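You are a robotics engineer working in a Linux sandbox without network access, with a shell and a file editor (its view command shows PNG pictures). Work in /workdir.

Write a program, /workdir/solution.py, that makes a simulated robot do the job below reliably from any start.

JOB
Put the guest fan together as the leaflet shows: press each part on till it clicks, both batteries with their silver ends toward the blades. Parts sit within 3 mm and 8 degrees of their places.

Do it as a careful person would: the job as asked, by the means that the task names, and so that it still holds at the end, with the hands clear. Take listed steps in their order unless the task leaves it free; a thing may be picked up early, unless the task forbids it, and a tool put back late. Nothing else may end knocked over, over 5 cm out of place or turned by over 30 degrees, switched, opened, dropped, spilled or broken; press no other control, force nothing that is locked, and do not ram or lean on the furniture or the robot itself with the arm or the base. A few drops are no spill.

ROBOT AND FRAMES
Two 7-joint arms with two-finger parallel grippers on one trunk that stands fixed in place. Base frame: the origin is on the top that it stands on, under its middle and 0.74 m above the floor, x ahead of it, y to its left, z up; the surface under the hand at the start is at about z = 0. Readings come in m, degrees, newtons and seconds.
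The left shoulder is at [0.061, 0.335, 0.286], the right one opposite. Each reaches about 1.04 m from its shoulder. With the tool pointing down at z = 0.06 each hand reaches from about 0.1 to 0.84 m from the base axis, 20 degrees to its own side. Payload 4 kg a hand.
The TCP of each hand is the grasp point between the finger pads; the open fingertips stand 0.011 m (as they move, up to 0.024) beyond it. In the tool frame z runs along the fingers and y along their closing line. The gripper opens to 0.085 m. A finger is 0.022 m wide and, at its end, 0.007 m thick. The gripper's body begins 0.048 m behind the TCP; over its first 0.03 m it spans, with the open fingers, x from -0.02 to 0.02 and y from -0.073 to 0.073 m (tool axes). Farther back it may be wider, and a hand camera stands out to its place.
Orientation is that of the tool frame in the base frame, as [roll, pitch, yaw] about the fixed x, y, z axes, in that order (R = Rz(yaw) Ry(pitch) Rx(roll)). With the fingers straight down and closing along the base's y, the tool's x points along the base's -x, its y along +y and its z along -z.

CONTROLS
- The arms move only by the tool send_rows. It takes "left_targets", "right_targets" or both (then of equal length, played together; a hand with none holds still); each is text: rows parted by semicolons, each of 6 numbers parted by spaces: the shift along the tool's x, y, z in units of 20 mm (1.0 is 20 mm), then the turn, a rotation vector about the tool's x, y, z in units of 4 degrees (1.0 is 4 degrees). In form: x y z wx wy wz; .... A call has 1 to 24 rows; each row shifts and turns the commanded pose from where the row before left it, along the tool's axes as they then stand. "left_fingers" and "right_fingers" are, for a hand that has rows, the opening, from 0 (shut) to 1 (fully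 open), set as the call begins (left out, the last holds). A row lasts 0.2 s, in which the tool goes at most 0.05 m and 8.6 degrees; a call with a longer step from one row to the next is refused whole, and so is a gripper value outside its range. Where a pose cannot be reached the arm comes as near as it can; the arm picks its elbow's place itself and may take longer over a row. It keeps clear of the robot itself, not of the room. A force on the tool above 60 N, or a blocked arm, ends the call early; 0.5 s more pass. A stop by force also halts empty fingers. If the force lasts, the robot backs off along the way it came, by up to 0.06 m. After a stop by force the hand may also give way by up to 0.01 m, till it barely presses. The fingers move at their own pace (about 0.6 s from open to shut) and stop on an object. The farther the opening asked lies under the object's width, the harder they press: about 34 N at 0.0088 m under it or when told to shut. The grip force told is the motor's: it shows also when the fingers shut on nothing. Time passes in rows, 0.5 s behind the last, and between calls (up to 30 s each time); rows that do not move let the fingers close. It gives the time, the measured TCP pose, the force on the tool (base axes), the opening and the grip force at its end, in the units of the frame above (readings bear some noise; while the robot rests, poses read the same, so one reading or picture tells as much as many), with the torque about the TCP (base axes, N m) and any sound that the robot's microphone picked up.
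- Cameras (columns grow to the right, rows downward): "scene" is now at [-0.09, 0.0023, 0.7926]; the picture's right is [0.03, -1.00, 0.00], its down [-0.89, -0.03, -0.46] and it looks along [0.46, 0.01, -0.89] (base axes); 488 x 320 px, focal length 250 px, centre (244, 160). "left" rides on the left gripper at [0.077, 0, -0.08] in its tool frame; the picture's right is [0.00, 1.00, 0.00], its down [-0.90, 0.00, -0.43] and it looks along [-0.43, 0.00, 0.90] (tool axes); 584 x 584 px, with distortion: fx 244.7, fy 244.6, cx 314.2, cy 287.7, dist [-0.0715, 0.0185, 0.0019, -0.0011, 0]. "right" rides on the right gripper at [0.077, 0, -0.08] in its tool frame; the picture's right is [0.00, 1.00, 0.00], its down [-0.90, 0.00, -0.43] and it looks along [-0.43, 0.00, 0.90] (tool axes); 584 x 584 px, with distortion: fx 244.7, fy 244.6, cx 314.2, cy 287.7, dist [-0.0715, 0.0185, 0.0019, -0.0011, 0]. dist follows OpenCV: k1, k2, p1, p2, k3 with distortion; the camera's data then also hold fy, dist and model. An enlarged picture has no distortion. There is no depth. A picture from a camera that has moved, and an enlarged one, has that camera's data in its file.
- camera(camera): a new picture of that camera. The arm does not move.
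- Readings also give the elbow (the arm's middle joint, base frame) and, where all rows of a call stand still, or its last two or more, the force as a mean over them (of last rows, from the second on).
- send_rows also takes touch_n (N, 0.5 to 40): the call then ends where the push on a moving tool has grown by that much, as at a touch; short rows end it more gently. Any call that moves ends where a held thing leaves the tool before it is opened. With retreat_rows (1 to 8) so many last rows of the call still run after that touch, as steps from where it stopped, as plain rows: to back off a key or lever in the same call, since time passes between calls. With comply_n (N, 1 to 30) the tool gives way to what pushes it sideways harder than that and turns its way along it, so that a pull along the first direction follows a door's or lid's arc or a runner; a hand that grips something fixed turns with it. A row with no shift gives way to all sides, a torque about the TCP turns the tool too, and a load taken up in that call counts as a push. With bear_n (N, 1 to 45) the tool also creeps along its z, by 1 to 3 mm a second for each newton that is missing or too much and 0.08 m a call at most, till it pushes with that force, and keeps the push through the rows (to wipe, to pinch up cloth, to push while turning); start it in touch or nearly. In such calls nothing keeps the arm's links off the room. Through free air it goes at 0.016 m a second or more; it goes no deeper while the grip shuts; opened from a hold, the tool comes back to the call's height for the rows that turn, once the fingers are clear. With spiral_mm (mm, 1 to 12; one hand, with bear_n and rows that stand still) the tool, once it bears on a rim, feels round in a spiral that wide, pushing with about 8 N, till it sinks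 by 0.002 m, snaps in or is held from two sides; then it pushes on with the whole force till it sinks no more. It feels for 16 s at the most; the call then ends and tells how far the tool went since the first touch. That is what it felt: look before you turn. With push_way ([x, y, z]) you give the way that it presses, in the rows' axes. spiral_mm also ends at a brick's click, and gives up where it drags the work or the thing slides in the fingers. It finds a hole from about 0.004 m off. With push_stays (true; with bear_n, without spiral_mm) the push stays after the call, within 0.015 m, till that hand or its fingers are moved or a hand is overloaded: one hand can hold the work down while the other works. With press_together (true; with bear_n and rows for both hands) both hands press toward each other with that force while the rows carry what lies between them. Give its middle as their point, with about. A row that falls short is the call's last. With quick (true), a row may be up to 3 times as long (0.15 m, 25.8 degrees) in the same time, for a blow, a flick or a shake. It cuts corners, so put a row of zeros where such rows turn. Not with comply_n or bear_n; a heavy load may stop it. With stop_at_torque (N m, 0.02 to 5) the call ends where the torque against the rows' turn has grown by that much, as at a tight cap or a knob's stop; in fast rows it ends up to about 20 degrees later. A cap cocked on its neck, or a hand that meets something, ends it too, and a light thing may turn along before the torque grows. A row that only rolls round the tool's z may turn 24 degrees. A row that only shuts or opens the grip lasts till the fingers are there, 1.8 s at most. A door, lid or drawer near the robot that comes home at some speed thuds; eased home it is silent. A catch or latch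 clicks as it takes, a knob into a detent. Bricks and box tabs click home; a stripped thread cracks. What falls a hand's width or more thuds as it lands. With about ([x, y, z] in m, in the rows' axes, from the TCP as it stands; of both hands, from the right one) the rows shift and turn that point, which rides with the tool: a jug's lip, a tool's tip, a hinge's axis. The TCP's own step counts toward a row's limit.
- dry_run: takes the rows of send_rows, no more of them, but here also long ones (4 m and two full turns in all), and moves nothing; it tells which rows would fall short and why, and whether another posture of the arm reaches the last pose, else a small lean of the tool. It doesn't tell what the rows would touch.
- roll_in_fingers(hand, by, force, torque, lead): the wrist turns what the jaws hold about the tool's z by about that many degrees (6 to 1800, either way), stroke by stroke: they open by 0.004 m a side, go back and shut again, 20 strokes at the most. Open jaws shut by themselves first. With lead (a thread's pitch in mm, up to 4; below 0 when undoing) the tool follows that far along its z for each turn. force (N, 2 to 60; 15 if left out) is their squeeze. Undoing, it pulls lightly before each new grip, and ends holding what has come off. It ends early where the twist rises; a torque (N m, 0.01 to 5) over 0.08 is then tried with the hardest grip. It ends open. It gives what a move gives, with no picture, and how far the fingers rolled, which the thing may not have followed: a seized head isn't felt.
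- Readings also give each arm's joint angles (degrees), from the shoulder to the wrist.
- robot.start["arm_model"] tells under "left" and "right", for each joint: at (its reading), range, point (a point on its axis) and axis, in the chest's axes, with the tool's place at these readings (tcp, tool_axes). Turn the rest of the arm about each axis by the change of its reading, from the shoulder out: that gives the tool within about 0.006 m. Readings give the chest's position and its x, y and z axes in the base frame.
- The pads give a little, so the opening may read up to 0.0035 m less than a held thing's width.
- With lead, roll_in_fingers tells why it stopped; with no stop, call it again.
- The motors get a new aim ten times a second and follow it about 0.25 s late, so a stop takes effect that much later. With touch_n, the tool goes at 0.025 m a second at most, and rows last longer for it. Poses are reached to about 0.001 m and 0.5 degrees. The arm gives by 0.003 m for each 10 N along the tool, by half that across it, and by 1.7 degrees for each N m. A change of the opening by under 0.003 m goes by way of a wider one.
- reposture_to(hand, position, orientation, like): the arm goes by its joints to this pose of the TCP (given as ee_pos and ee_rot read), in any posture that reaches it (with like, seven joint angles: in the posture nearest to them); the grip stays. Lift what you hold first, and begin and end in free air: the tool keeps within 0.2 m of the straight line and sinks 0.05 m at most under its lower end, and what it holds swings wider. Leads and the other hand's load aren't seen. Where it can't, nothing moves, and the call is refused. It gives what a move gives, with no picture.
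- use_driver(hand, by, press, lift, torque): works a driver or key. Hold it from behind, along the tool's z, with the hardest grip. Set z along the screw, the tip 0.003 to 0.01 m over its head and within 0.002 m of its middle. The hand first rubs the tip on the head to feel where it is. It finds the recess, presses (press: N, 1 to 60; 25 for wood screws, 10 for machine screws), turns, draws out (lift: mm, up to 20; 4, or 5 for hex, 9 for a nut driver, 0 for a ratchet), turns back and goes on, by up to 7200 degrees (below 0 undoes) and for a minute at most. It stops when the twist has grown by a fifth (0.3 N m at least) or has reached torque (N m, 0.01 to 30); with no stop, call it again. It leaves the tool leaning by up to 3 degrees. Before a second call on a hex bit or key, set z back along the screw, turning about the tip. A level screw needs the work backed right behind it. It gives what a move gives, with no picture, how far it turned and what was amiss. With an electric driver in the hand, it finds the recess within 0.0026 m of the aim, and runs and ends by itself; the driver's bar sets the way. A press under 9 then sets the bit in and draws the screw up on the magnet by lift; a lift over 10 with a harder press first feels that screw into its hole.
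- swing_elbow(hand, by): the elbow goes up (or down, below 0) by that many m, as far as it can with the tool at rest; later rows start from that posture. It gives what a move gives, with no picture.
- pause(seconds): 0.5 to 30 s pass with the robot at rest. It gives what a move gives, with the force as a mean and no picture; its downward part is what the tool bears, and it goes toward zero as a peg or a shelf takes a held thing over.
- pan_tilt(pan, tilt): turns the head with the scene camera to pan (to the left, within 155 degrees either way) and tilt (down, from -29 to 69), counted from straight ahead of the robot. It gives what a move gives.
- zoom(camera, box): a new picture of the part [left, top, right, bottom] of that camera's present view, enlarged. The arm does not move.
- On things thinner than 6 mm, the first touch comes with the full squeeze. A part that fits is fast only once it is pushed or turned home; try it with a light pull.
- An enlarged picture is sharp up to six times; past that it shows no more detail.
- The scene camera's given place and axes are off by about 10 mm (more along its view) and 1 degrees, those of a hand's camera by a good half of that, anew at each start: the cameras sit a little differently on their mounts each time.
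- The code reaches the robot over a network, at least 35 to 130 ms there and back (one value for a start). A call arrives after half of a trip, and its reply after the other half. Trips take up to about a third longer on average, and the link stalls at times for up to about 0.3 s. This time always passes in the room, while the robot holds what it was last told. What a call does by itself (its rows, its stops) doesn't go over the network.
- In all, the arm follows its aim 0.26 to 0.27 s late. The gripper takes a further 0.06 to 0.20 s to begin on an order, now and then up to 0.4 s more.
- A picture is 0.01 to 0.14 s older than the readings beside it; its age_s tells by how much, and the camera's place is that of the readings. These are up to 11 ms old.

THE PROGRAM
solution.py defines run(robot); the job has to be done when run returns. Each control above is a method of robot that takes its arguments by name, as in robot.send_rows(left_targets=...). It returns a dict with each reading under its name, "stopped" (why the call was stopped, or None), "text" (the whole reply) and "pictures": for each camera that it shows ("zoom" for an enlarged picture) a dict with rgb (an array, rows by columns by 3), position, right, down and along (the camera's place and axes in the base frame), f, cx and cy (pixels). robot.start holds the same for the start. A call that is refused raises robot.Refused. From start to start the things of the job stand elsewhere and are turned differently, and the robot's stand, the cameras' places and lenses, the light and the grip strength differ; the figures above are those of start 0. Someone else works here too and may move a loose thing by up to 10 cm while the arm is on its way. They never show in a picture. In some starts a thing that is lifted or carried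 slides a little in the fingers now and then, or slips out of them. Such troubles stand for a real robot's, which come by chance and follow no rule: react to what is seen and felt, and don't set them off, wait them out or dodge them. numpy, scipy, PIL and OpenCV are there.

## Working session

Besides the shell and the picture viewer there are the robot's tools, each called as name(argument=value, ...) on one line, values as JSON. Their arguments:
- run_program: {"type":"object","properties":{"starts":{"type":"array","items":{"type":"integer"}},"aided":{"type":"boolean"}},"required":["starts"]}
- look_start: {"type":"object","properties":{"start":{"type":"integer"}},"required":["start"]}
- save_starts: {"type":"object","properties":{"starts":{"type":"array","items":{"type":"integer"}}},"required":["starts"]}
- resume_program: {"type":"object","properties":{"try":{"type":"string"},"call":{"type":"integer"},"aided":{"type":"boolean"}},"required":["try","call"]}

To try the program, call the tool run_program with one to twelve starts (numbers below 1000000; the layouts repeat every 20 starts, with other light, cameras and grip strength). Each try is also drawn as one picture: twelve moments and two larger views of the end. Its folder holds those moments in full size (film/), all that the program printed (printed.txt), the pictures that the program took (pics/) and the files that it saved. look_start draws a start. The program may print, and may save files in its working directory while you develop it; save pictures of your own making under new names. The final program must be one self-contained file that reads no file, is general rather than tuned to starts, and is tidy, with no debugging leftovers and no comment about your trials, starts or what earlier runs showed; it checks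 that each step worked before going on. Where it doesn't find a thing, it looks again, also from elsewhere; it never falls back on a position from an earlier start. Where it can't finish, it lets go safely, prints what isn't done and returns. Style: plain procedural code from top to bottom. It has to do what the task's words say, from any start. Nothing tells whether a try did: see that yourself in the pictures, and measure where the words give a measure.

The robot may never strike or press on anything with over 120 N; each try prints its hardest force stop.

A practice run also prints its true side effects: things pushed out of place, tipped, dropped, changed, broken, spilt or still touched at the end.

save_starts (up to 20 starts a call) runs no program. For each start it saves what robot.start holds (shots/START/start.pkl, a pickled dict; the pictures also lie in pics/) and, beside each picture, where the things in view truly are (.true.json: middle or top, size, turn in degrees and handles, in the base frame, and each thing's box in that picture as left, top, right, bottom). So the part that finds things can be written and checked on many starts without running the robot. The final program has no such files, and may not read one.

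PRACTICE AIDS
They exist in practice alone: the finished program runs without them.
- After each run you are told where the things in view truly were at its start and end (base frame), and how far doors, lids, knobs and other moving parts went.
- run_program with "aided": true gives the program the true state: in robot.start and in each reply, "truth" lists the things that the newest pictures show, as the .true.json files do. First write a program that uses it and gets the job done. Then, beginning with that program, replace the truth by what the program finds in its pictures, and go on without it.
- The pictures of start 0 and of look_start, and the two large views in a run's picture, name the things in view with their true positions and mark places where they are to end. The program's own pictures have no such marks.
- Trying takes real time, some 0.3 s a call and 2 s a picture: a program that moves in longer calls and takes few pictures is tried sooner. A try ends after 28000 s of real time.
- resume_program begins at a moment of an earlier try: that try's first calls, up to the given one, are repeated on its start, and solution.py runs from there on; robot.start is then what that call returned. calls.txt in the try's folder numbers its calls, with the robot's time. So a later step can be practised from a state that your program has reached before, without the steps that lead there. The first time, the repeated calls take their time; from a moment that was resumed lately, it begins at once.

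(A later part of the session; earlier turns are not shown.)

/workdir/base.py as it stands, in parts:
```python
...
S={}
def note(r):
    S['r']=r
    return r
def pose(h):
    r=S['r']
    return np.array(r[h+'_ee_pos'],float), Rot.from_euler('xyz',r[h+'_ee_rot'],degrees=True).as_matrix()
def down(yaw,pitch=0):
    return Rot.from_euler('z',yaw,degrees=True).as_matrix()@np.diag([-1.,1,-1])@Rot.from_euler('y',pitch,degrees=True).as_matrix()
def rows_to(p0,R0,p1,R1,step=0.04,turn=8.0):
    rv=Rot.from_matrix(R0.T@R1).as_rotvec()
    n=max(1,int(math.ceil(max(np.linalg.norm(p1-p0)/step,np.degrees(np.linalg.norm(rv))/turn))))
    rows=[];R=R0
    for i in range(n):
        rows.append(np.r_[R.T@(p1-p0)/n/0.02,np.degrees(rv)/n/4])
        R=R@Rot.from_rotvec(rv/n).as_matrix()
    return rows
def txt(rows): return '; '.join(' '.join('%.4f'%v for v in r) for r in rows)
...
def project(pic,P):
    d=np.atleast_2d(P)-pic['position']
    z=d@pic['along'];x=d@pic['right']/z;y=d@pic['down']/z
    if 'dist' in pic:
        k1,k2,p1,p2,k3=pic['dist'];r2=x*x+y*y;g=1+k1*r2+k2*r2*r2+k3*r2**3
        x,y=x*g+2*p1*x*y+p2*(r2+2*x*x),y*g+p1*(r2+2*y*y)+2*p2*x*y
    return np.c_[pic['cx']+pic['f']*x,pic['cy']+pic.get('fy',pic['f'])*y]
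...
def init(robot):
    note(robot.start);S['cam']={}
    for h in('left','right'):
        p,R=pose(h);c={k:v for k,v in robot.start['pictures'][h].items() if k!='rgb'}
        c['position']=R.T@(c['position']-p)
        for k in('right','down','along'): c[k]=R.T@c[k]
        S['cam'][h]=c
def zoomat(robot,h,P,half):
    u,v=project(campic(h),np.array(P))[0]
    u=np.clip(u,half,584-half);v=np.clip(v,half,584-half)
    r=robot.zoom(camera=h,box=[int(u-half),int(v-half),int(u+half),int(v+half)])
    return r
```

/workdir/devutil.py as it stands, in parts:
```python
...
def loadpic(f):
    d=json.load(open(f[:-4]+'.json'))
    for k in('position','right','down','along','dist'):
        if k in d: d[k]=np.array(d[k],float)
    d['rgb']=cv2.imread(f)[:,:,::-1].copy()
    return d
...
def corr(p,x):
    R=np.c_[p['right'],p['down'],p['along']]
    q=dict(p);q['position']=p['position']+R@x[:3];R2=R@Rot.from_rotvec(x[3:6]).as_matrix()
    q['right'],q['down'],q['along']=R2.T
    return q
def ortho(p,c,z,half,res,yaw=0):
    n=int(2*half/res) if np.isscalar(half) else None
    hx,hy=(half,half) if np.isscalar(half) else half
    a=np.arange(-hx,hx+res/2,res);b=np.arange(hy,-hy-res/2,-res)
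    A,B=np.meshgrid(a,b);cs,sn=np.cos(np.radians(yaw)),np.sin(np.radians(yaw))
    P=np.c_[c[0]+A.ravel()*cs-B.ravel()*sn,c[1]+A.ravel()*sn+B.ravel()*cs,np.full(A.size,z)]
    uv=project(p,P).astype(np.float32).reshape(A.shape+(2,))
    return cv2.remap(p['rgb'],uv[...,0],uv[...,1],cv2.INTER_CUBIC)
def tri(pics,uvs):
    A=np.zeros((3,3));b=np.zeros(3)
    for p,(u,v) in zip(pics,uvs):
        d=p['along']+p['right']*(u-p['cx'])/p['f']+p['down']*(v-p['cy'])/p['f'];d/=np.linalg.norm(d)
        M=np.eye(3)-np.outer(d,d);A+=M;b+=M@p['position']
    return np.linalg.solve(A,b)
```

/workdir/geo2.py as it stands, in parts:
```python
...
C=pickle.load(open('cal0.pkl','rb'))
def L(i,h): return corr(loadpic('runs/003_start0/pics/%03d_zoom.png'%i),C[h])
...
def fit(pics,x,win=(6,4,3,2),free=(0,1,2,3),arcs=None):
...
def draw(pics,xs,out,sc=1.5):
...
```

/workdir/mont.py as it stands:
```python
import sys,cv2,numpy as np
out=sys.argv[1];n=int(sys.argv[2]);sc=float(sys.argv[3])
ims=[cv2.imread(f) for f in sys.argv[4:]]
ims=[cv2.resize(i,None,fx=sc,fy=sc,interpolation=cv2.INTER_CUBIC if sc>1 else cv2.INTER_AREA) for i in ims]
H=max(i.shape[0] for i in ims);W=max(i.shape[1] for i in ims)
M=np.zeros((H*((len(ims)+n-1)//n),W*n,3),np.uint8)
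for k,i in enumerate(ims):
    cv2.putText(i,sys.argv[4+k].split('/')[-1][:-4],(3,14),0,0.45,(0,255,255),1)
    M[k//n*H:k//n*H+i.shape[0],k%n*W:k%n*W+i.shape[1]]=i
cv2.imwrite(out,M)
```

View /workdir/m.png

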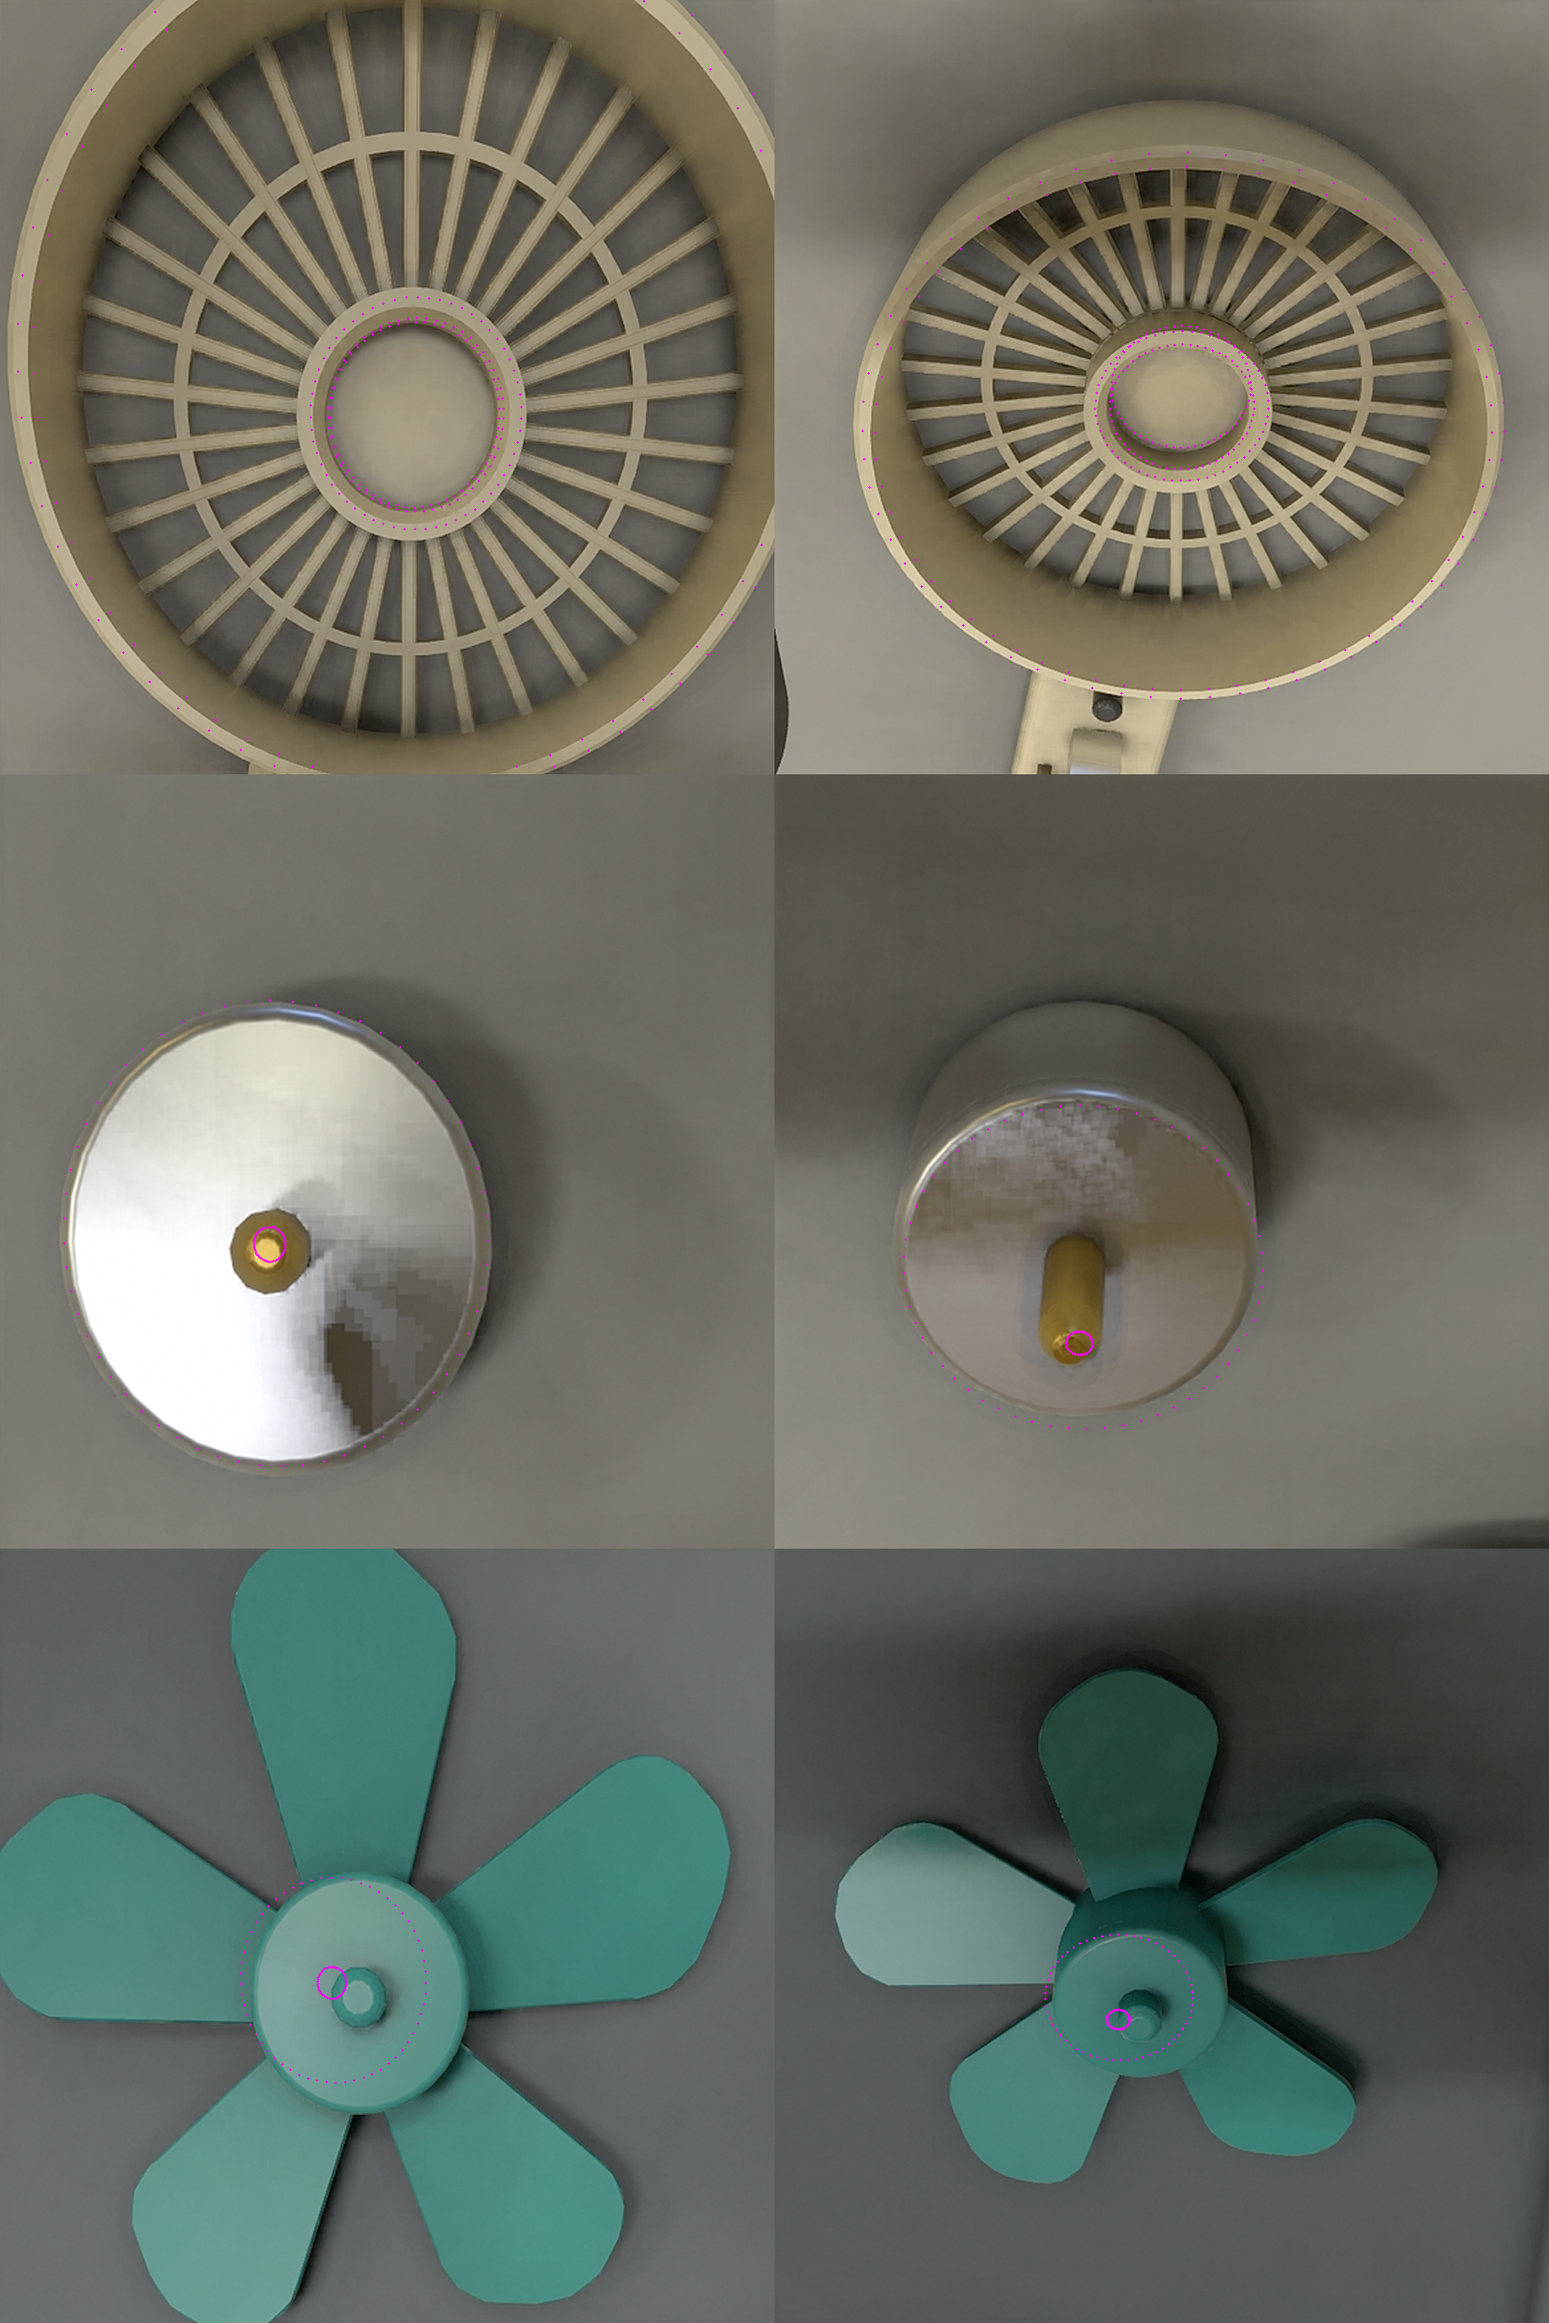

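```bash
cd /workdir; cat > geo3.py <<'E'
from geo2 import *
rows=[]
for name,pics,xs in [
   ('body',[L(3,'right'),L(6,'right')],[(203,58,26,49),(203,58,26,51),(203,58,11,16.5),(203,58,11,14.3),(203,58,4,12.3),(203,58,3,32.5),(203,58,3,34.5)]),
   ('motor',[L(37,'left'),L(39,'left')],[(200.2,161.8,18.5,11),(200.2,161.8,17.5,12),(200.2,161.8,30,0.8)]),
   ('rotor',[L(41,'left'),L(44,'left')],[(302.5,345.5,22,11),(302.5,345.5,21,12),(302.5,345.5,27,1.5)]),
   ('rcap',[L(46,'left'),L(49,'left')],[(451,94,11,9),(451,94,9.5,10.5)]),
   ('guard',[L(51,'left'),L(53,'left')],[(436,305,38,17),(436,305,20,56),(436,305,22,53),(436,305,22,49)]),
   ('scap',[L(26,'right'),L(28,'right')],[(460,-112,12,5),(460,-112,10.5,7)]),
   ]:
    ys=[]
    for x in xs:
        y,e=fit(pics,x,win=(10,6,4,3,2) if name in('rcap','scap') else (5,4,3,2));ys.append(y);print(name,y.round(2),round(e,2))
    rows.append(draw(pics,ys,None,0.72))
cv2.imwrite('m.png',np.vstack([np.hstack(rows[i:i+2]) for i in(0,2,4)]))
# cover corners, battery
pc=[L(17,'right'),L(19,'right')]
print(tri(pc,[(541,45),(488,158)])*1e3, tri(pc,[(128,522),(156,463)])*1e3,tri(pc,[(230,575),(241,499)])*1e3)
E
python3 geo3.py
```

```text
body [203.17  57.3   26.4   48.9 ] 0.24
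body [203.18  57.3   24.95  51.92] 0.25
body [203.16  57.3   11.9   16.19] 0.24
body [203.16  57.31  11.9   13.87] 0.14
body [203.36  57.4    3.31  12.79] 0.5
body [203.16  57.29   3.35  32.93] 0.13
body [203.17  57.29   3.39  34.96] 0.07
motor [200.24 161.68  17.8   11.12] 0.87
motor [200.33 161.92  17.54  11.88] 0.4
motor [200.42 161.84  30.15   0.68] 0.44
rotor [302.84 345.84  20.94  11.66] 0.77
rotor [302.79 345.92  21.04  11.66] 0.81
rotor [302.4  345.73  26.75   1.65] 0.26
rcap [450.62  94.44  12.88   8.63] 0.26
rcap [450.95  94.42   9.52  10.49] 0.48
guard [436.52 304.7   36.65  17.34] 0.39
guard [436.18 304.81  18.43  55.66] 0.25
guard [436.37 304.73  21.6   52.96] 0.32
guard [436.23 304.8   21.39  48.84] 0.24
scap [ 460.19 -111.83   13.55    4.64] 0.56
scap [ 460.51 -111.8    10.2     6.98] 0.54
[264.24685746 -54.82505092  18.10413261] [ 356.21754588 -140.09177338   18.18831861] [ 369.97421354 -115.79801411   18.17367962]
```

View /workdir/m.png

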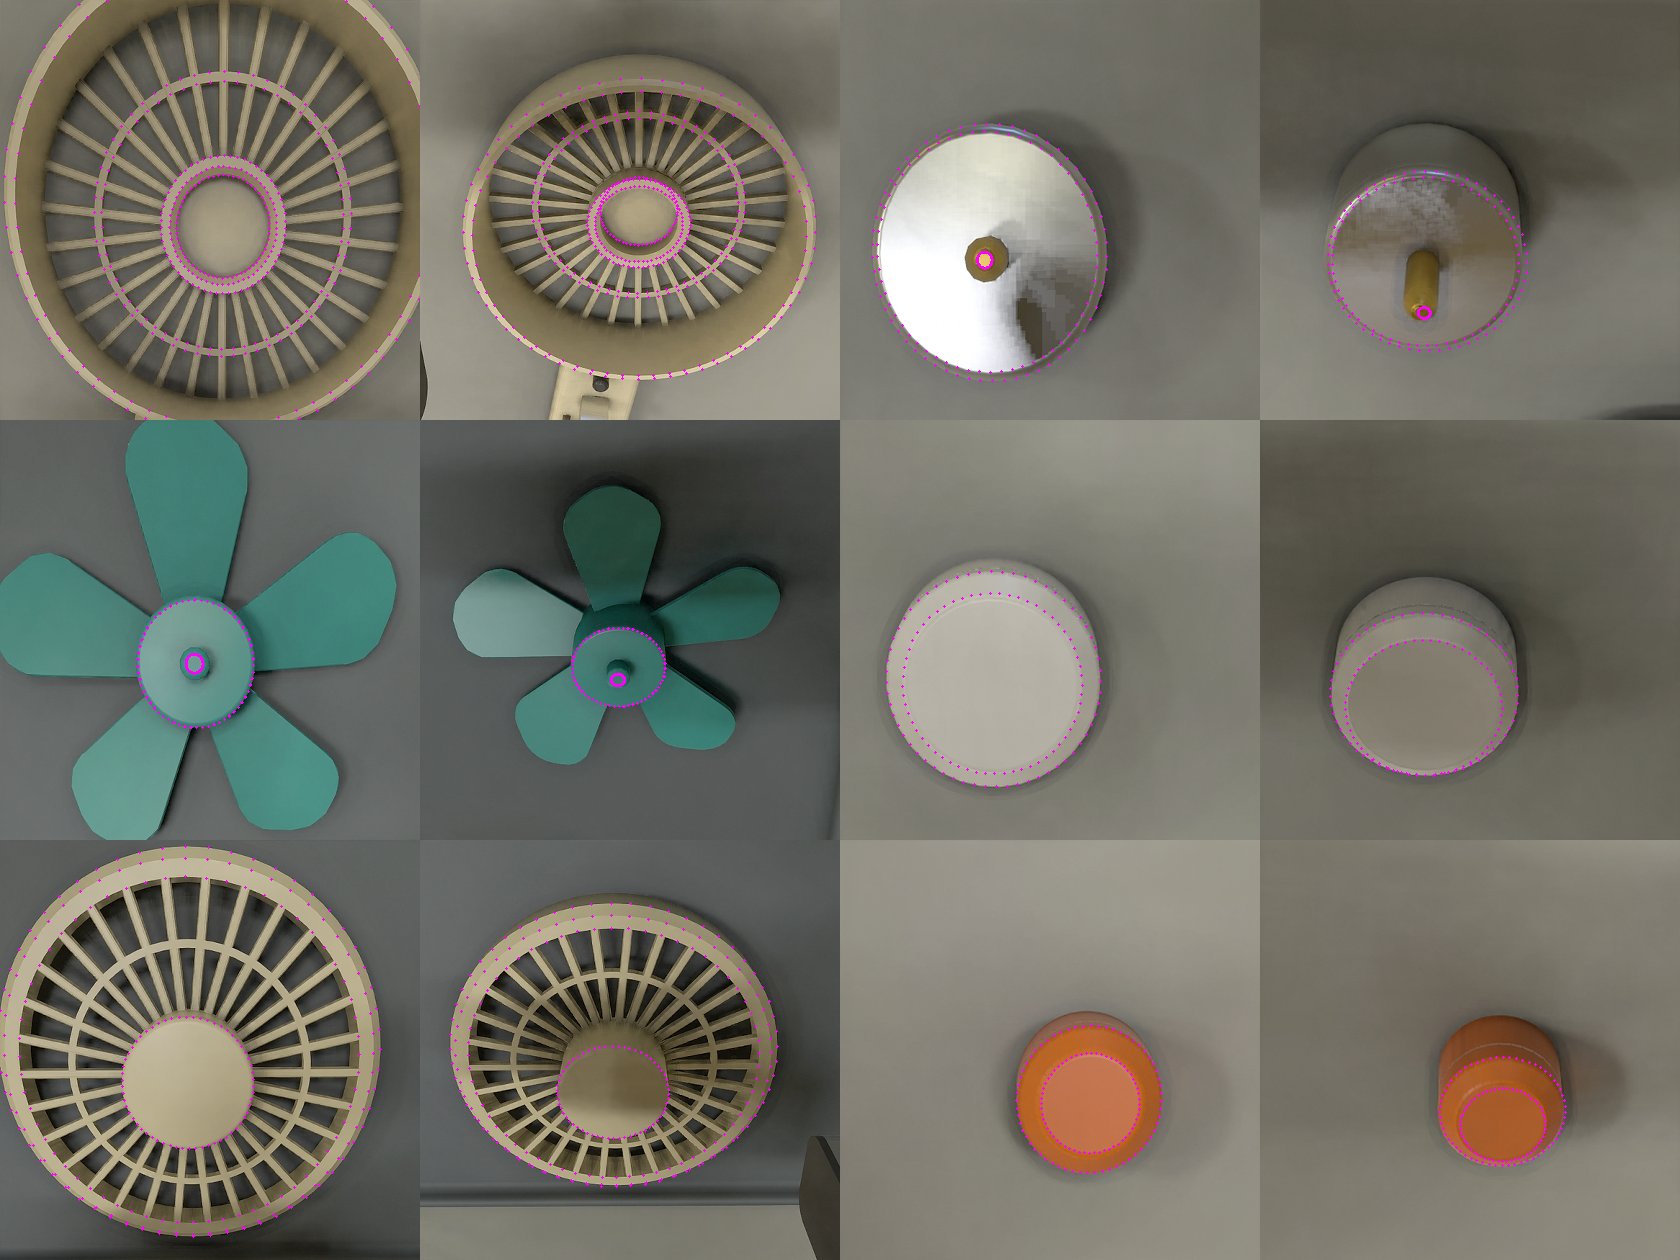

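```bash
cd /workdir; cat > geo4.py <<'E'
from geo2 import *
H=np.array([203.17,57.3,0]);u=np.array([0.9789,-0.2043,0]);v=np.array([0.2043,0.9789,0])
def B(P): return np.round([(P-H)@u,(P-H)@v,P[2]],2)
def L4(i): return corr(loadpic('runs/004_start0/pics/%03d_zoom.png'%i),C['right'])
pics=[L(8,'right'),L(10,'right'),L4(25),L4(29)]
s=H+u*63.3
for z in(19,20,21):
  y,e=fit(pics,(s[0],s[1],z,1.6),win=(4,3,2));print(B(y[:3]),y[3],e)
  y,e=fit(pics[:2],(s[0],s[1],z-1.5,3),win=(4,3,2));print(B(y[:3]),y[3],e)
# parallax in views rectified at z=12.8: (x from cross 1, y) read off the rectified pictures
def ray(p,x,y,z=12.8):
    P1=np.array([290.26,40.99,z]);Q=(P1+u*x+v*y)*1e-3
    return project(p,Q)[0]
a,b=L4(39),L4(25)
for n,pa,pb in [('stem',(-26.1,-1.9),(-25.9,0.9)),('contact1 corner',(-14.1,3.0),(-13.3,7.8)),('clip',(3.0,8.8),(3.0,12.2))]:
    print(n,B(tri([a,b],[ray(a,*pa),ray(b,*pb)])*1e3))
p=L(15,'right');p2=L(13,'right')
o=np.vstack([ortho(q,(H+u*160)*1e-3,0.0123,(0.045,0.018),0.0001,-11.79)[:,:,::-1] for q in(p,p2)]).copy()
for x in range(115,206,5):
    cv2.line(o,((x-115)*10,0),((x-115)*10,12),(0,255,255),1);cv2.putText(o,str(x),((x-115)*10-10,26),0,0.4,(0,255,255))
b=corr(loadpic('runs/003_start0/pics/022_zoom.png'),C['right'])
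o2=ortho(b,(0.466,-0.041),0.007,(0.045,0.012),0.0001,-99)[:,:,::-1]
cv2.imwrite('m.png',np.vstack([o,o2]))
E
python3 geo4.py
```

```text
[63.66  0.34 18.84] 1.878110222725932 1.1219526832510027
[63.89  0.24 17.18] 2.9702846386646207 0.6885330688699367
[ 6.352e+01 -1.000e-02  1.955e+01] 2.1443321203114714 0.8728866804227023
[6.384e+01 3.000e-02 1.734e+01] 2.9766758286817456 0.4070428780203329
[63.57 -0.19 20.03] 2.047113976980398 0.7641877159192931
[62.83 -0.4  19.53] 2.9118254413339075 0.2963209194755255
stem [64.03  0.14 19.56]
contact1 corner [76.45  4.85 24.09]
clip [91.89 10.42 20.68]
```

View /workdir/m.png

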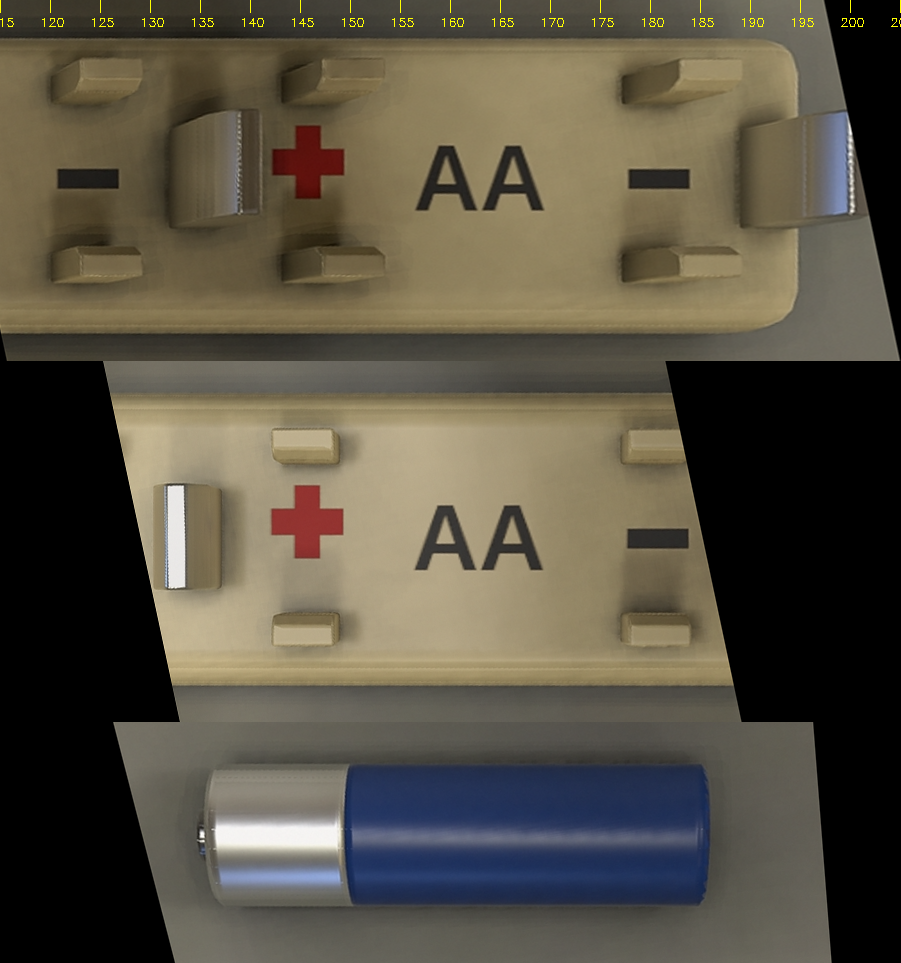

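```bash
cd /workdir; cat > base2.py <<'E'
CMD={}
def tip(w): return float(np.interp(w,[0,0.015,0.026,0.038,0.051,0.065,0.085],[0.0238,0.0242,0.0238,0.0229,0.0208,0.0176,0.011]))
def sounds(r): return [l for l in r['text'].split('\n') if 'sound' in l or 'click' in l or 'heard' in l]
def mv(robot,h,p,R=None,fingers=None,step=0.04,still=0,learn=0.3,**kw):
    if h not in CMD: CMD[h]=pose(h)
    p0,R0=CMD[h]
    if R is None: R=R0
    p=np.array(p,float)
    rows=rows_to(p0,R0,p,R,step)+[np.zeros(6)]*still
    while rows:
        a={h+'_targets':txt(rows[:24])};rows=rows[24:]
        if fingers is not None: a[h+'_fingers']=fingers
        r=note(robot.send_rows(**a,**kw))
        if r['stopped']:
            m,_=pose(h);d=(p-p0)/max(np.linalg.norm(p-p0),1e-9)
            CMD[h]=(p0+d*((m-p0)@d),R);return r
    m,Rm=pose(h)
    CMD[h]=(p+learn*(m-p),R@Rot.from_rotvec(learn*Rot.from_matrix(R.T@Rm).as_rotvec()).as_matrix())
    return r
def settle(robot,h,p,R,tol=0.0004):
    mv(robot,h,p,R,step=0.02)
    for i in range(6):
        e=np.array(p)-pose(h)[0];e[2]=0
        if np.linalg.norm(e)<tol: break
        mv(robot,h,CMD[h][0]+e*0.6,learn=0)
    print('   settled',i,(e*1e3).round(1))
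def show(tag,h):
    r=S['r'];print(tag,r['t'],(np.array(r[h+'_ee_pos'])*1e3).round(1).tolist(),r[h+'_ee_rot'],r[h+'_wrist_force'],r[h+'_gripper_width'],r[h+'_finger_force'],(r['stopped'] or '')[:30],sounds(r))
def yawturn(robot,h,p,yaw):
    cur=YAW[h];n=int(abs(yaw-cur)//150)+1;p0=CMD[h][0] if h in CMD else pose(h)[0]
    for i in range(1,n+1): mv(robot,h,p0+(np.array(p)-p0)*i/n,down(cur+(yaw-cur)*i/n))
    YAW[h]=yaw
YAW={'left':0,'right':0}
E
cat base.py base2.py > solution.py; cat >> solution.py <<'E'
H=np.array([.20317,.0573]);u=np.array([0.9789,-0.2043]);BY=-11.79
def part(robot,h,name,xy,foot,yaw,w,tipz,U,yaw2,z0,z1):
    R=down(yaw);z=foot+tipz+tip(w)
    yawturn(robot,h,[*xy,0.10],yaw)
    mv(robot,h,[*xy,z+0.03],R,fingers=(w+0.014)/0.085)
    settle(robot,h,[*xy,z],R);show(name+' at',h)
    mv(robot,h,CMD[h][0],fingers=0,still=4,learn=0);show(name+' grip',h)
    off=pose(h)[1].T@(np.array([*xy,foot])-pose(h)[0]);off[1]=0
    robot.zoom(camera=h,box=[254,260,374,380])
    mv(robot,h,[*xy,0.11],R)
    robot.zoom(camera=h,box=[254,260,374,380])
    T=H+u*U;R=down(yaw2)
    yawturn(robot,h,[*T,0.11],yaw2)
    P=np.array([*T,z0])-R@off
    settle(robot,h,P,R);show(name+' over',h)
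    for i in range(40):
        r=mv(robot,h,CMD[h][0]-[0,0,0.001],still=2,learn=0)
        foot=pose(h)[0]+pose(h)[1]@off
        print('   %.1f'%(foot[2]*1e3),((foot[:2]-T)*1e3).round(1),r[h+'_wrist_force'],sounds(r),r['stopped'] or '')
        if sounds(r): print(r['text'].split('\n')[-3:])
        if r[h+'_wrist_force'][2]>25 or foot[2]<z1: break
    robot.zoom(camera=h,box=[254,260,374,380])
    mv(robot,h,pose(h)[0],learn=0)
    mv(robot,h,CMD[h][0],fingers=(w+0.012)/0.085,still=3,learn=0)
    mv(robot,h,[*T,0.12],R)
    r=zoomat(robot,h,[*T,0.02],70)
    for t in r['truth']:
        if t['name'] in(name,'fan body'): print('  ',t)
def run(robot):
    init(robot)
    yawturn(robot,'right',[0.36,-0.38,0.25],-100)
    part(robot,'left','fan motor',(.2003,.1618),0,-180,0.024,0.0095,0,-200,0.015,0.001)
    part(robot,'left','five-blade rotor',(.3026,.3458),0.005,-180,0.0234,0.0085,0,-200,0.037,0.018)
    part(robot,'left','rotor cap',(.4508,.0944),0,-270,0.021,0.0025,0,-200,0.048,0.034)
    part(robot,'left','fan guard',(.4363,.3048),0.005,-200,0.035,0.019,0,-200,0.034,0.012)
    yawturn(robot,'left',[0.36,0.38,0.25],-200)
    part(robot,'right','blue battery',(.3598,-.2855),0.005,-111,0.014,0.003,0.1061,BY,0.027,0.009)
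E
```

```text
(no output)
```

run_program(starts=[0], aided=true)

```text
start 0: the program ran to its end; ended at 247 s after 210 calls; force stops 0; side effects: none; picture: runs/006_start0/film.png
truly, at the start (base frame, m): fan body middle [0.274, 0.043, 0.013], turned -12.0 degrees; fan motor middle [0.2, 0.162, 0.015], turned -36.0 degrees; five-blade rotor middle [0.301, 0.343, 0.016], turned -105.0 degrees; rotor cap middle [0.451, 0.094, 0.006], turned 92.0 degrees; fan guard middle [0.436, 0.305, 0.021], turned -90.0 degrees; blue battery middle [0.36, -0.285, 0.012], turned -111.0 degrees; blue battery middle [0.466, -0.041, 0.007], turned -99.0 degrees; battery cover middle [0.31, -0.097, 0.009], turned -30.0 degrees; switch cap middle [0.46, -0.112, 0.006], turned 24.0 degrees; fan head tray middle [0.371, 0.295, 0.006], turned -90.0 degrees; guest fan leaflet middle [0.626, -0.012, 0.133], turned -91.0 degrees; fan handle tray middle [0.335, -0.306, 0.006], turned -92.0 degrees
truly, at the end (base frame, m): fan body middle [0.374, 0.039, 0.013], turned -9.0 degrees; fan motor middle [0.2, 0.162, 0.015], turned -36.0 degrees; five-blade rotor middle [0.301, 0.343, 0.016], turned -105.0 degrees; rotor cap middle [0.203, 0.038, 0.006], turned 170.0 degrees; fan guard middle [0.206, 0.056, 0.03], turned -91.0 degrees; blue battery middle [0.308, 0.04, 0.018], turned -12.0 degrees; blue battery middle [0.466, -0.041, 0.007], turned -99.0 degrees; battery cover middle [0.31, -0.097, 0.009], turned -30.0 degrees; fan head tray middle [0.371, 0.295, 0.006], turned -90.0 degrees; guest fan leaflet middle [0.626, -0.012, 0.133], turned -91.0 degrees; fan handle tray middle [0.341, -0.309, 0.006], turned -92.0 degrees
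 [-1.3, 0.8, 12.3] [] 
   12.6 [-0.4 -1.5] [0.1, 2.1, 14.9] [] 
   12.4 [-0.5 -1.5] [-2.1, 0.4, 16.6] [] 
   12.3 [-0.5 -1.5] [-0.2, 0.9, 19.9] [] 
   12.2 [-0.4 -1.5] [-2.8, -0.3, 22.1] [] 
   12.0 [-0.4 -1.9] [-2.0, 0.6, 25.5] [] 
   {'name': 'fan body', 'centre': [0.374, 0.039, 0.013], 'size': [0.249, 0.104, 0.026], 'yaw': -9.0, 'tilt': 0, 'foot_top_z': [0.0, 0.026]}
   {'name': 'fan guard', 'centre': [0.206, 0.056, 0.03], 'size': [0.112, 0.112, 0.032], 'yaw': -92.0, 'tilt': 14, 'foot_top_z': [0.0, 0.06]}
   settled 0 [0.3 0.  0. ]
blue battery at 197.7 [359.5, -285.5, 32.6] [179.8, 0.1, 69.1] [0.1, 0.6, 1.8] 0.0278 1.0  []
blue battery grip 199.7 [359.6, -285.5, 33.0] [179.8, 0.1, 69.1] [0.4, 1.1, 1.9] 0.0139 33.5  []
   settled 2 [-0.2 -0.1  0. ]
blue battery over 207.3 [307.3, 35.7, 53.8] [179.8, -0.3, 168.1] [-0.4, 0.5, -0.2] 0.0135 34.1  []
   24.8 [0.1 0.1] [0.3, -0.4, -0.1] [] 
   23.6 [-0.1  0.1] [1.0, -0.2, -0.6] [] 
   23.7 [-1.1  0.4] [-0.4, 0.8, -1.0] [] 
   22.4 [-0.9  0.5] [0.6, -0.4, -0.7] [] 
   21.2 [-1.   0.3] [0.5, -0.4, -1.1] [] 
   19.8 [-0.9  0.5] [-0.2, 0.2, -0.7] [] 
   18.5 [-1.   0.6] [-0.2, 0.5, -0.7] [] 
   17.2 [-0.7  0.8] [-0.5, 0.5, 0.3] [] 
   17.3 [-0.7  0.8] [-0.3, -0.6, 0.0] [] 
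   16.0 [-0.5 -0.1] [-0.8, 0.2, -0.1] [] 
   14.8 [-0.9 -0.3] [-0.6, 0.8, -0.1] [] 
   13.8 [-0.8  0.8] [-1.2, 0.1, -1.1] [] 
   12.7 [-0.8  1. ] [-0.7, -0.8, 0.0] [] 
   11.8 [-0.8  0.9] [0.1, 0.7, -0.5] [] 
   11.7 [-0.7  1.1] [0.9, 0.0, 2.2] [] 
   11.7 [-0.7  1. ] [-0.2, 0.1, 4.6] [] 
   11.6 [-0.6  0.9] [-0.1, 0.4, 6.6] [] 
   11.6 [-0.5  0.8] [0.0, -1.8, 8.4] [] 
   11.6 [-0.6  0.9] [0.7, -0.6, 9.7] [] 
   11.6 [-0.6  0.9] [-0.3, -0.4, 10.7] [] 
   11.6 [-0.5  0.9] [-1.4, -3.0, 14.3] [] 
   11.6 [-0.5  1.1] [-0.6, -0.7, 15.3] [] 
   11.6 [-0.4  1.1] [-0.6, -2.1, 17.4] [] 
   11.4 [-0.2  1.2] [-1.7, -3.4, 20.9] [] 
   11.2 [-0.   1.6] [-1.5, -2.3, 21.7] [] 
   11.1 [0.1 1.9] [-2.5, -3.0, 23.1] [] 
   10.3 [0.5 2.7] [-1.5, -2.3, 23.9] [] 
   10.2 [0.8 3.2] [-0.6, -2.5, 24.0] [] 
   9.6 [0.8 3. ] [-1.4, -1.6, 25.2] [] 
   {'name': 'fan body', 'centre': [0.374, 0.039, 0.013], 'size': [0.249, 0.104, 0.026], 'yaw': -9.0, 'tilt': 0, 'foot_top_z': [0.0, 0.026]}
   {'name': 'blue battery', 'centre': [0.308, 0.04, 0.018], 'size': [0.05, 0.014, 0.014], 'yaw': -12.0, 'tilt': 18, 'foot_top_z': [0.01, 0.027]}
   {'name': 'blue battery', 'centre': [0.466, -0.041, 0.007], 'size': [0.05, 0.014, 0.014], 'yaw': -99.0, 'tilt': 0, 'foot_top_z': [0.0, 0.014]}
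```

```bash
cd /workdir; cat runs/006_start0/printed.txt;  python3 mont.py m.png 4 0.55 $(ls runs/006_start0/pics/*zoom.png)
```

```text
   settled 4 [-0.3 -0.2  0. ]
fan motor at 19.4 [200.6, 162.0, 50.2] [-179.4, 0.1, 0.1] [0.4, -0.2, -0.3] 0.0375 0.1  []
fan motor grip 21.4 [201.0, 161.4, 52.7] [-179.5, 0.3, 0.0] [0.0, 0.3, 8.3] 0.0002 23.7  []
   settled 3 [-0.2 -0.2  0. ]
fan motor over 28.4 [203.8, 57.4, 67.7] [-179.6, 0.2, -20.0] [-0.2, -0.1, 0.8] 0.0002 26.9  []
   14.1 [0.1 0.8] [-0.3, -0.8, 0.3] [] 
   12.8 [0.1 0.6] [0.3, 0.5, -0.1] [] 
   11.7 [0.2 1.8] [-0.4, -0.8, -0.3] [] 
   11.1 [0.2 0.6] [-0.1, -0.1, -0.1] [] 
   10.0 [0.1 0.8] [-1.0, 0.1, 0.2] [] 
   9.1 [0.1 1.8] [0.3, 0.6, -0.5] [] 
   9.1 [0.1 1.8] [-0.3, -0.5, 0.8] [] 
   7.3 [-0.8  1.6] [-0.1, -0.5, -0.6] [] 
   6.0 [-0.2  1.3] [0.2, 1.5, -1.1] [] 
   4.8 [0.2 1.1] [-0.3, 0.3, 0.0] [] 
   3.8 [-0.2  1.5] [0.8, 0.6, -0.4] [] 
   2.9 [-0.   1.4] [-0.3, -0.5, 0.5] [] 
   1.7 [-0.2  1.2] [-0.6, 0.1, 0.1] [] 
   1.7 [-0.1  1.2] [0.4, 0.1, -0.6] [] 
   0.5 [0.2 1.2] [-0.8, 0.2, -0.2] [] 
   {'name': 'fan body', 'centre': [0.367, 0.042, 0.013], 'size': [0.249, 0.104, 0.026], 'yaw': -9.0, 'tilt': 0, 'foot_top_z': [0.0, 0.026]}
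   {'name': 'fan motor', 'centre': [0.2, 0.162, 0.015], 'size': [0.024, 0.024, 0.03], 'yaw': -36.0, 'tilt': 0, 'foot_top_z': [0.0, 0.03]}
   settled 5 [-4. 38.  0.]
five-blade rotor at 61.0 [308.1, 307.7, 94.4] [-177.0, -2.0, -17.6] [-0.1, 0.3, 0.6] 0.0381 0.1 stopped in row 1 (left hand):  []
five-blade rotor grip 63.0 [308.1, 307.5, 94.4] [-177.0, -2.1, -17.8] [0.1, 0.3, 0.3] 0.0 27.4  []
   settled 5 [0.2 1.3 0. ]
five-blade rotor over 72.7 [222.1, 50.2, 123.2] [-177.8, -0.6, -33.7] [-1.2, -0.7, -0.1] 0.0 27.0  []
   31.3 [4.7 6.6] [0.0, 0.1, -0.5] [] 
   30.3 [6.  6.7] [0.3, 0.1, 0.2] [] 
   29.3 [5.9 6.9] [0.0, -0.3, -0.3] [] 
   28.3 [5.8 6.6] [-0.6, 0.5, 0.8] [] 
   27.5 [5.8 6.7] [-0.9, 0.8, -0.6] [] 
   26.3 [5.9 6.7] [0.3, 0.6, -0.5] [] 
   25.1 [5.9 6.5] [-0.2, -0.6, 0.1] [] 
   24.2 [6.  6.7] [0.3, -0.8, 0.2] [] 
   22.8 [5.9 6.5] [-0.1, -0.2, -0.2] [] 
   21.8 [5.8 6.4] [0.1, 0.1, -0.6] [] 
   20.8 [5.9 6.4] [0.8, 0.0, 0.3] [] 
   19.6 [4.8 6.5] [-0.6, 0.5, 0.1] [] 
   18.6 [5.1 6.5] [0.3, -0.7, 0.6] [] 
   17.6 [5.  6.4] [0.6, -0.1, 0.3] [] 
   {'name': 'fan body', 'centre': [0.367, 0.042, 0.013], 'size': [0.249, 0.104, 0.026], 'yaw': -9.0, 'tilt': 0, 'foot_top_z': [0.0, 0.026]}
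   {'name': 'five-blade rotor', 'centre': [0.301, 0.343, 0.016], 'size': [0.082, 0.085, 0.022], 'yaw': -105.0, 'tilt': 0, 'foot_top_z': [0.005, 0.027]}
   settled 5 [-0.7  0.6  0. ]
rotor cap at 103.1 [450.5, 94.7, 28.6] [-179.5, 0.4, -93.3] [-0.1, 0.6, -0.7] 0.036 0.1  []
rotor cap grip 105.1 [450.4, 94.6, 28.6] [-179.6, 0.4, -93.0] [0.1, 0.5, 0.1] 0.021 33.5  []
   settled 4 [-0.2  0.3  0. ]
rotor cap over 113.7 [203.0, 57.1, 76.4] [-179.7, 0.0, -21.2] [0.3, 1.0, -0.6] 0.021 33.9  []
   46.9 [ 0.4 -0. ] [-0.3, -0.1, 0.1] [] 
   45.4 [-0.2 -0.2] [-0.3, -0.4, -0.9] [] 
   44.4 [-0.1 -0.3] [0.3, -0.5, 1.2] [] 
   43.3 [ 0.7 -0.3] [0.2, -0.8, -0.4] [] 
   42.4 [ 0.6 -0.3] [0.0, -0.1, -0.4] [] 
   41.4 [ 0.7 -0.4] [0.3, 0.0, -0.7] [] 
   40.4 [-0.1 -0.3] [0.3, 0.9, -1.1] [] 
   39.5 [ 0.2 -0.2] [-0.3, 0.2, -0.7] [] 
   38.3 [-0.1 -0.3] [0.1, 0.6, 0.8] [] 
   37.5 [ 0.3 -0.9] [-0.3, -0.1, -0.8] [] 
   36.4 [ 0.4 -0.8] [0.3, 0.0, -0.1] [] 
   35.5 [ 0.3 -0.8] [-0.8, 0.0, 0.6] [] 
   34.4 [ 0.5 -0.6] [-0.2, 1.0, 0.0] [] 
   33.1 [-0.1 -0.4] [-0.3, 0.6, -0.2] [] 
   {'name': 'fan body', 'centre': [0.367, 0.042, 0.013], 'size': [0.249, 0.104, 0.026], 'yaw': -9.0, 'tilt': 0, 'foot_top_z': [0.0, 0.026]}
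   {'name': 'rotor cap', 'centre': [0.203, 0.038, 0.006], 'size': [0.021, 0.021, 0.011], 'yaw': 170.0, 'tilt': 0, 'foot_top_z': [0.0, 0.011]}
   settled 3 [-0.1 -0.3  0. ]
fan guard at 141.9 [436.4, 305.1, 47.9] [-179.9, 0.1, -20.3] [-0.6, 0.6, -0.1] 0.0486 0.0  []
fan guard grip 143.9 [435.8, 305.0, 48.1] [-179.8, -0.1, -20.3] [-0.4, 0.4, 0.0] 0.0348 33.3  []
   settled 0 [ 0.  -0.2  0. ]
fan guard over 148.7 [202.7, 57.7, 78.0] [179.8, -0.1, -20.3] [0.2, 0.2, -0.2] 0.0348 33.4  []
   33.6 [0.2 0.6] [-0.1, -0.6, 1.0] [] 
   32.4 [0.4 0.5] [0.2, 0.1, -0.1] [] 
   31.2 [0.3 0.3] [0.2, -0.1, 0.3] [] 
   30.0 [0.4 0.4] [-0.8, 0.3, 0.2] [] 
   29.0 [ 0.4 -0.6] [-0.4, 0.6, -0.7] [] 
   27.8 [ 0.5 -0.5] [-0.5, -0.4, 0.0] [] 
   26.9 [-0.6 -0.7] [-0.2, -0.5, -0.3] [] 
   25.9 [-0.5 -0.6] [-0.1, 0.5, 0.3] [] 
   25.9 [-0.5 -0.6] [-0.1, 0.8, -1.0] [] 
   25.6 [-0.5 -0.5] [-0.4, 0.8, 2.7] [] 
   24.8 [-0.6 -0.5] [-1.0, 1.4, 3.1] [] 
   23.7 [-0.6 -0.1] [-1.1, 0.4, 3.5] [] 
   22.4 [ 0.2 -0. ] [-0.8, -0.1, 3.8] [] 
   21.0 [0.3 0.1] [-1.5, 0.4, 3.8] [] 
   19.9 [ 0.3 -0.2] [-0.4, 0.4, 3.2] [] 
   18.6 [ 0.3 -0.1] [-1.3, 1.0, 3.1] [] 
   17.3 [0.2 0.2] [-1.3, -0.4, 3.0] [] 
   16.0 [0.4 0.3] [-0.7, 0.2, 2.7] [] 
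   15.2 [-0.  -0.4] [0.3, 0.3, 2.9] [] 
   13.8 [-0.4 -0.2] [-0.6, 0.5, 3.4] [] 
   13.8 [-0.4 -0.2] [-0.5, 0.0, 3.0] [] 
   13.4 [-0.5 -0.2] [-0.4, 0.5, 5.6] [] 
   13.4 [-0.4 -0.2] [-1.8, 0.4, 6.4] [] 
   13.3 [-0.6 -0.2] [-0.5, 0.6, 8.4] [] 
   12.9 [-0.6 -0.8] [-1.4, 2.2, 11.6] [] 
   12.8 [-0.6 -1. ] [-1.3, 0.8, 12.3] [] 
   12.6 [-0.4 -1.5] [0.1, 2.1, 14.9] [] 
   12.4 [-0.5 -1.5] [-2.1, 0.4, 16.6] [] 
   12.3 [-0.5 -1.5] [-0.2, 0.9, 19.9] [] 
   12.2 [-0.4 -1.5] [-2.8, -0.3, 22.1] [] 
   12.0 [-0.4 -1.9] [-2.0, 0.6, 25.5] [] 
   {'name': 'fan body', 'centre': [0.374, 0.039, 0.013], 'size': [0.249, 0.104, 0.026], 'yaw': -9.0, 'tilt': 0, 'foot_top_z': [0.0, 0.026]}
   {'name': 'fan guard', 'centre': [0.206, 0.056, 0.03], 'size': [0.112, 0.112, 0.032], 'yaw': -92.0, 'tilt': 14, 'foot_top_z': [0.0, 0.06]}
   settled 0 [0.3 0.  0. ]
blue battery at 197.7 [359.5, -285.5, 32.6] [179.8, 0.1, 69.1] [0.1, 0.6, 1.8] 0.0278 1.0  []
blue battery grip 199.7 [359.6, -285.5, 33.0] [179.8, 0.1, 69.1] [0.4, 1.1, 1.9] 0.0139 33.5  []
   settled 2 [-0.2 -0.1  0. ]
blue battery over 207.3 [307.3, 35.7, 53.8] [179.8, -0.3, 168.1] [-0.4, 0.5, -0.2] 0.0135 34.1  []
   24.8 [0.1 0.1] [0.3, -0.4, -0.1] [] 
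   23.6 [-0.1  0.1] [1.0, -0.2, -0.6] [] 
   23.7 [-1.1  0.4] [-0.4, 0.8, -1.0] [] 
   22.4 [-0.9  0.5] [0.6, -0.4, -0.7] [] 
   21.2 [-1.   0.3] [0.5, -0.4, -1.1] [] 
   19.8 [-0.9  0.5] [-0.2, 0.2, -0.7] [] 
   18.5 [-1.   0.6] [-0.2, 0.5, -0.7] [] 
   17.2 [-0.7  0.8] [-0.5, 0.5, 0.3] [] 
   17.3 [-0.7  0.8] [-0.3, -0.6, 0.0] [] 
   16.0 [-0.5 -0.1] [-0.8, 0.2, -0.1] [] 
   14.8 [-0.9 -0.3] [-0.6, 0.8, -0.1] [] 
   13.8 [-0.8  0.8] [-1.2, 0.1, -1.1] [] 
   12.7 [-0.8  1. ] [-0.7, -0.8, 0.0] [] 
   11.8 [-0.8  0.9] [0.1, 0.7, -0.5] [] 
   11.7 [-0.7  1.1] [0.9, 0.0, 2.2] [] 
   11.7 [-0.7  1. ] [-0.2, 0.1, 4.6] [] 
   11.6 [-0.6  0.9] [-0.1, 0.4, 6.6] [] 
   11.6 [-0.5  0.8] [0.0, -1.8, 8.4] [] 
   11.6 [-0.6  0.9] [0.7, -0.6, 9.7] [] 
   11.6 [-0.6  0.9] [-0.3, -0.4, 10.7] [] 
   11.6 [-0.5  0.9] [-1.4, -3.0, 14.3] [] 
   11.6 [-0.5  1.1] [-0.6, -0.7, 15.3] [] 
   11.6 [-0.4  1.1] [-0.6, -2.1, 17.4] [] 
   11.4 [-0.2  1.2] [-1.7, -3.4, 20.9] [] 
   11.2 [-0.   1.6] [-1.5, -2.3, 21.7] [] 
   11.1 [0.1 1.9] [-2.5, -3.0, 23.1] [] 
   10.3 [0.5 2.7] [-1.5, -2.3, 23.9] [] 
   10.2 [0.8 3.2] [-0.6, -2.5, 24.0] [] 
   9.6 [0.8 3. ] [-1.4, -1.6, 25.2] [] 
   {'name': 'fan body', 'centre': [0.374, 0.039, 0.013], 'size': [0.249, 0.104, 0.026], 'yaw': -9.0, 'tilt': 0, 'foot_top_z': [0.0, 0.026]}
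   {'name': 'blue battery', 'centre': [0.308, 0.04, 0.018], 'size': [0.05, 0.014, 0.014], 'yaw': -12.0, 'tilt': 18, 'foot_top_z': [0.01, 0.027]}
   {'name': 'blue battery', 'centre': [0.466, -0.041, 0.007], 'size': [0.05, 0.014, 0.014], 'yaw': -99.0, 'tilt': 0, 'foot_top_z': [0.0, 0.014]}
```

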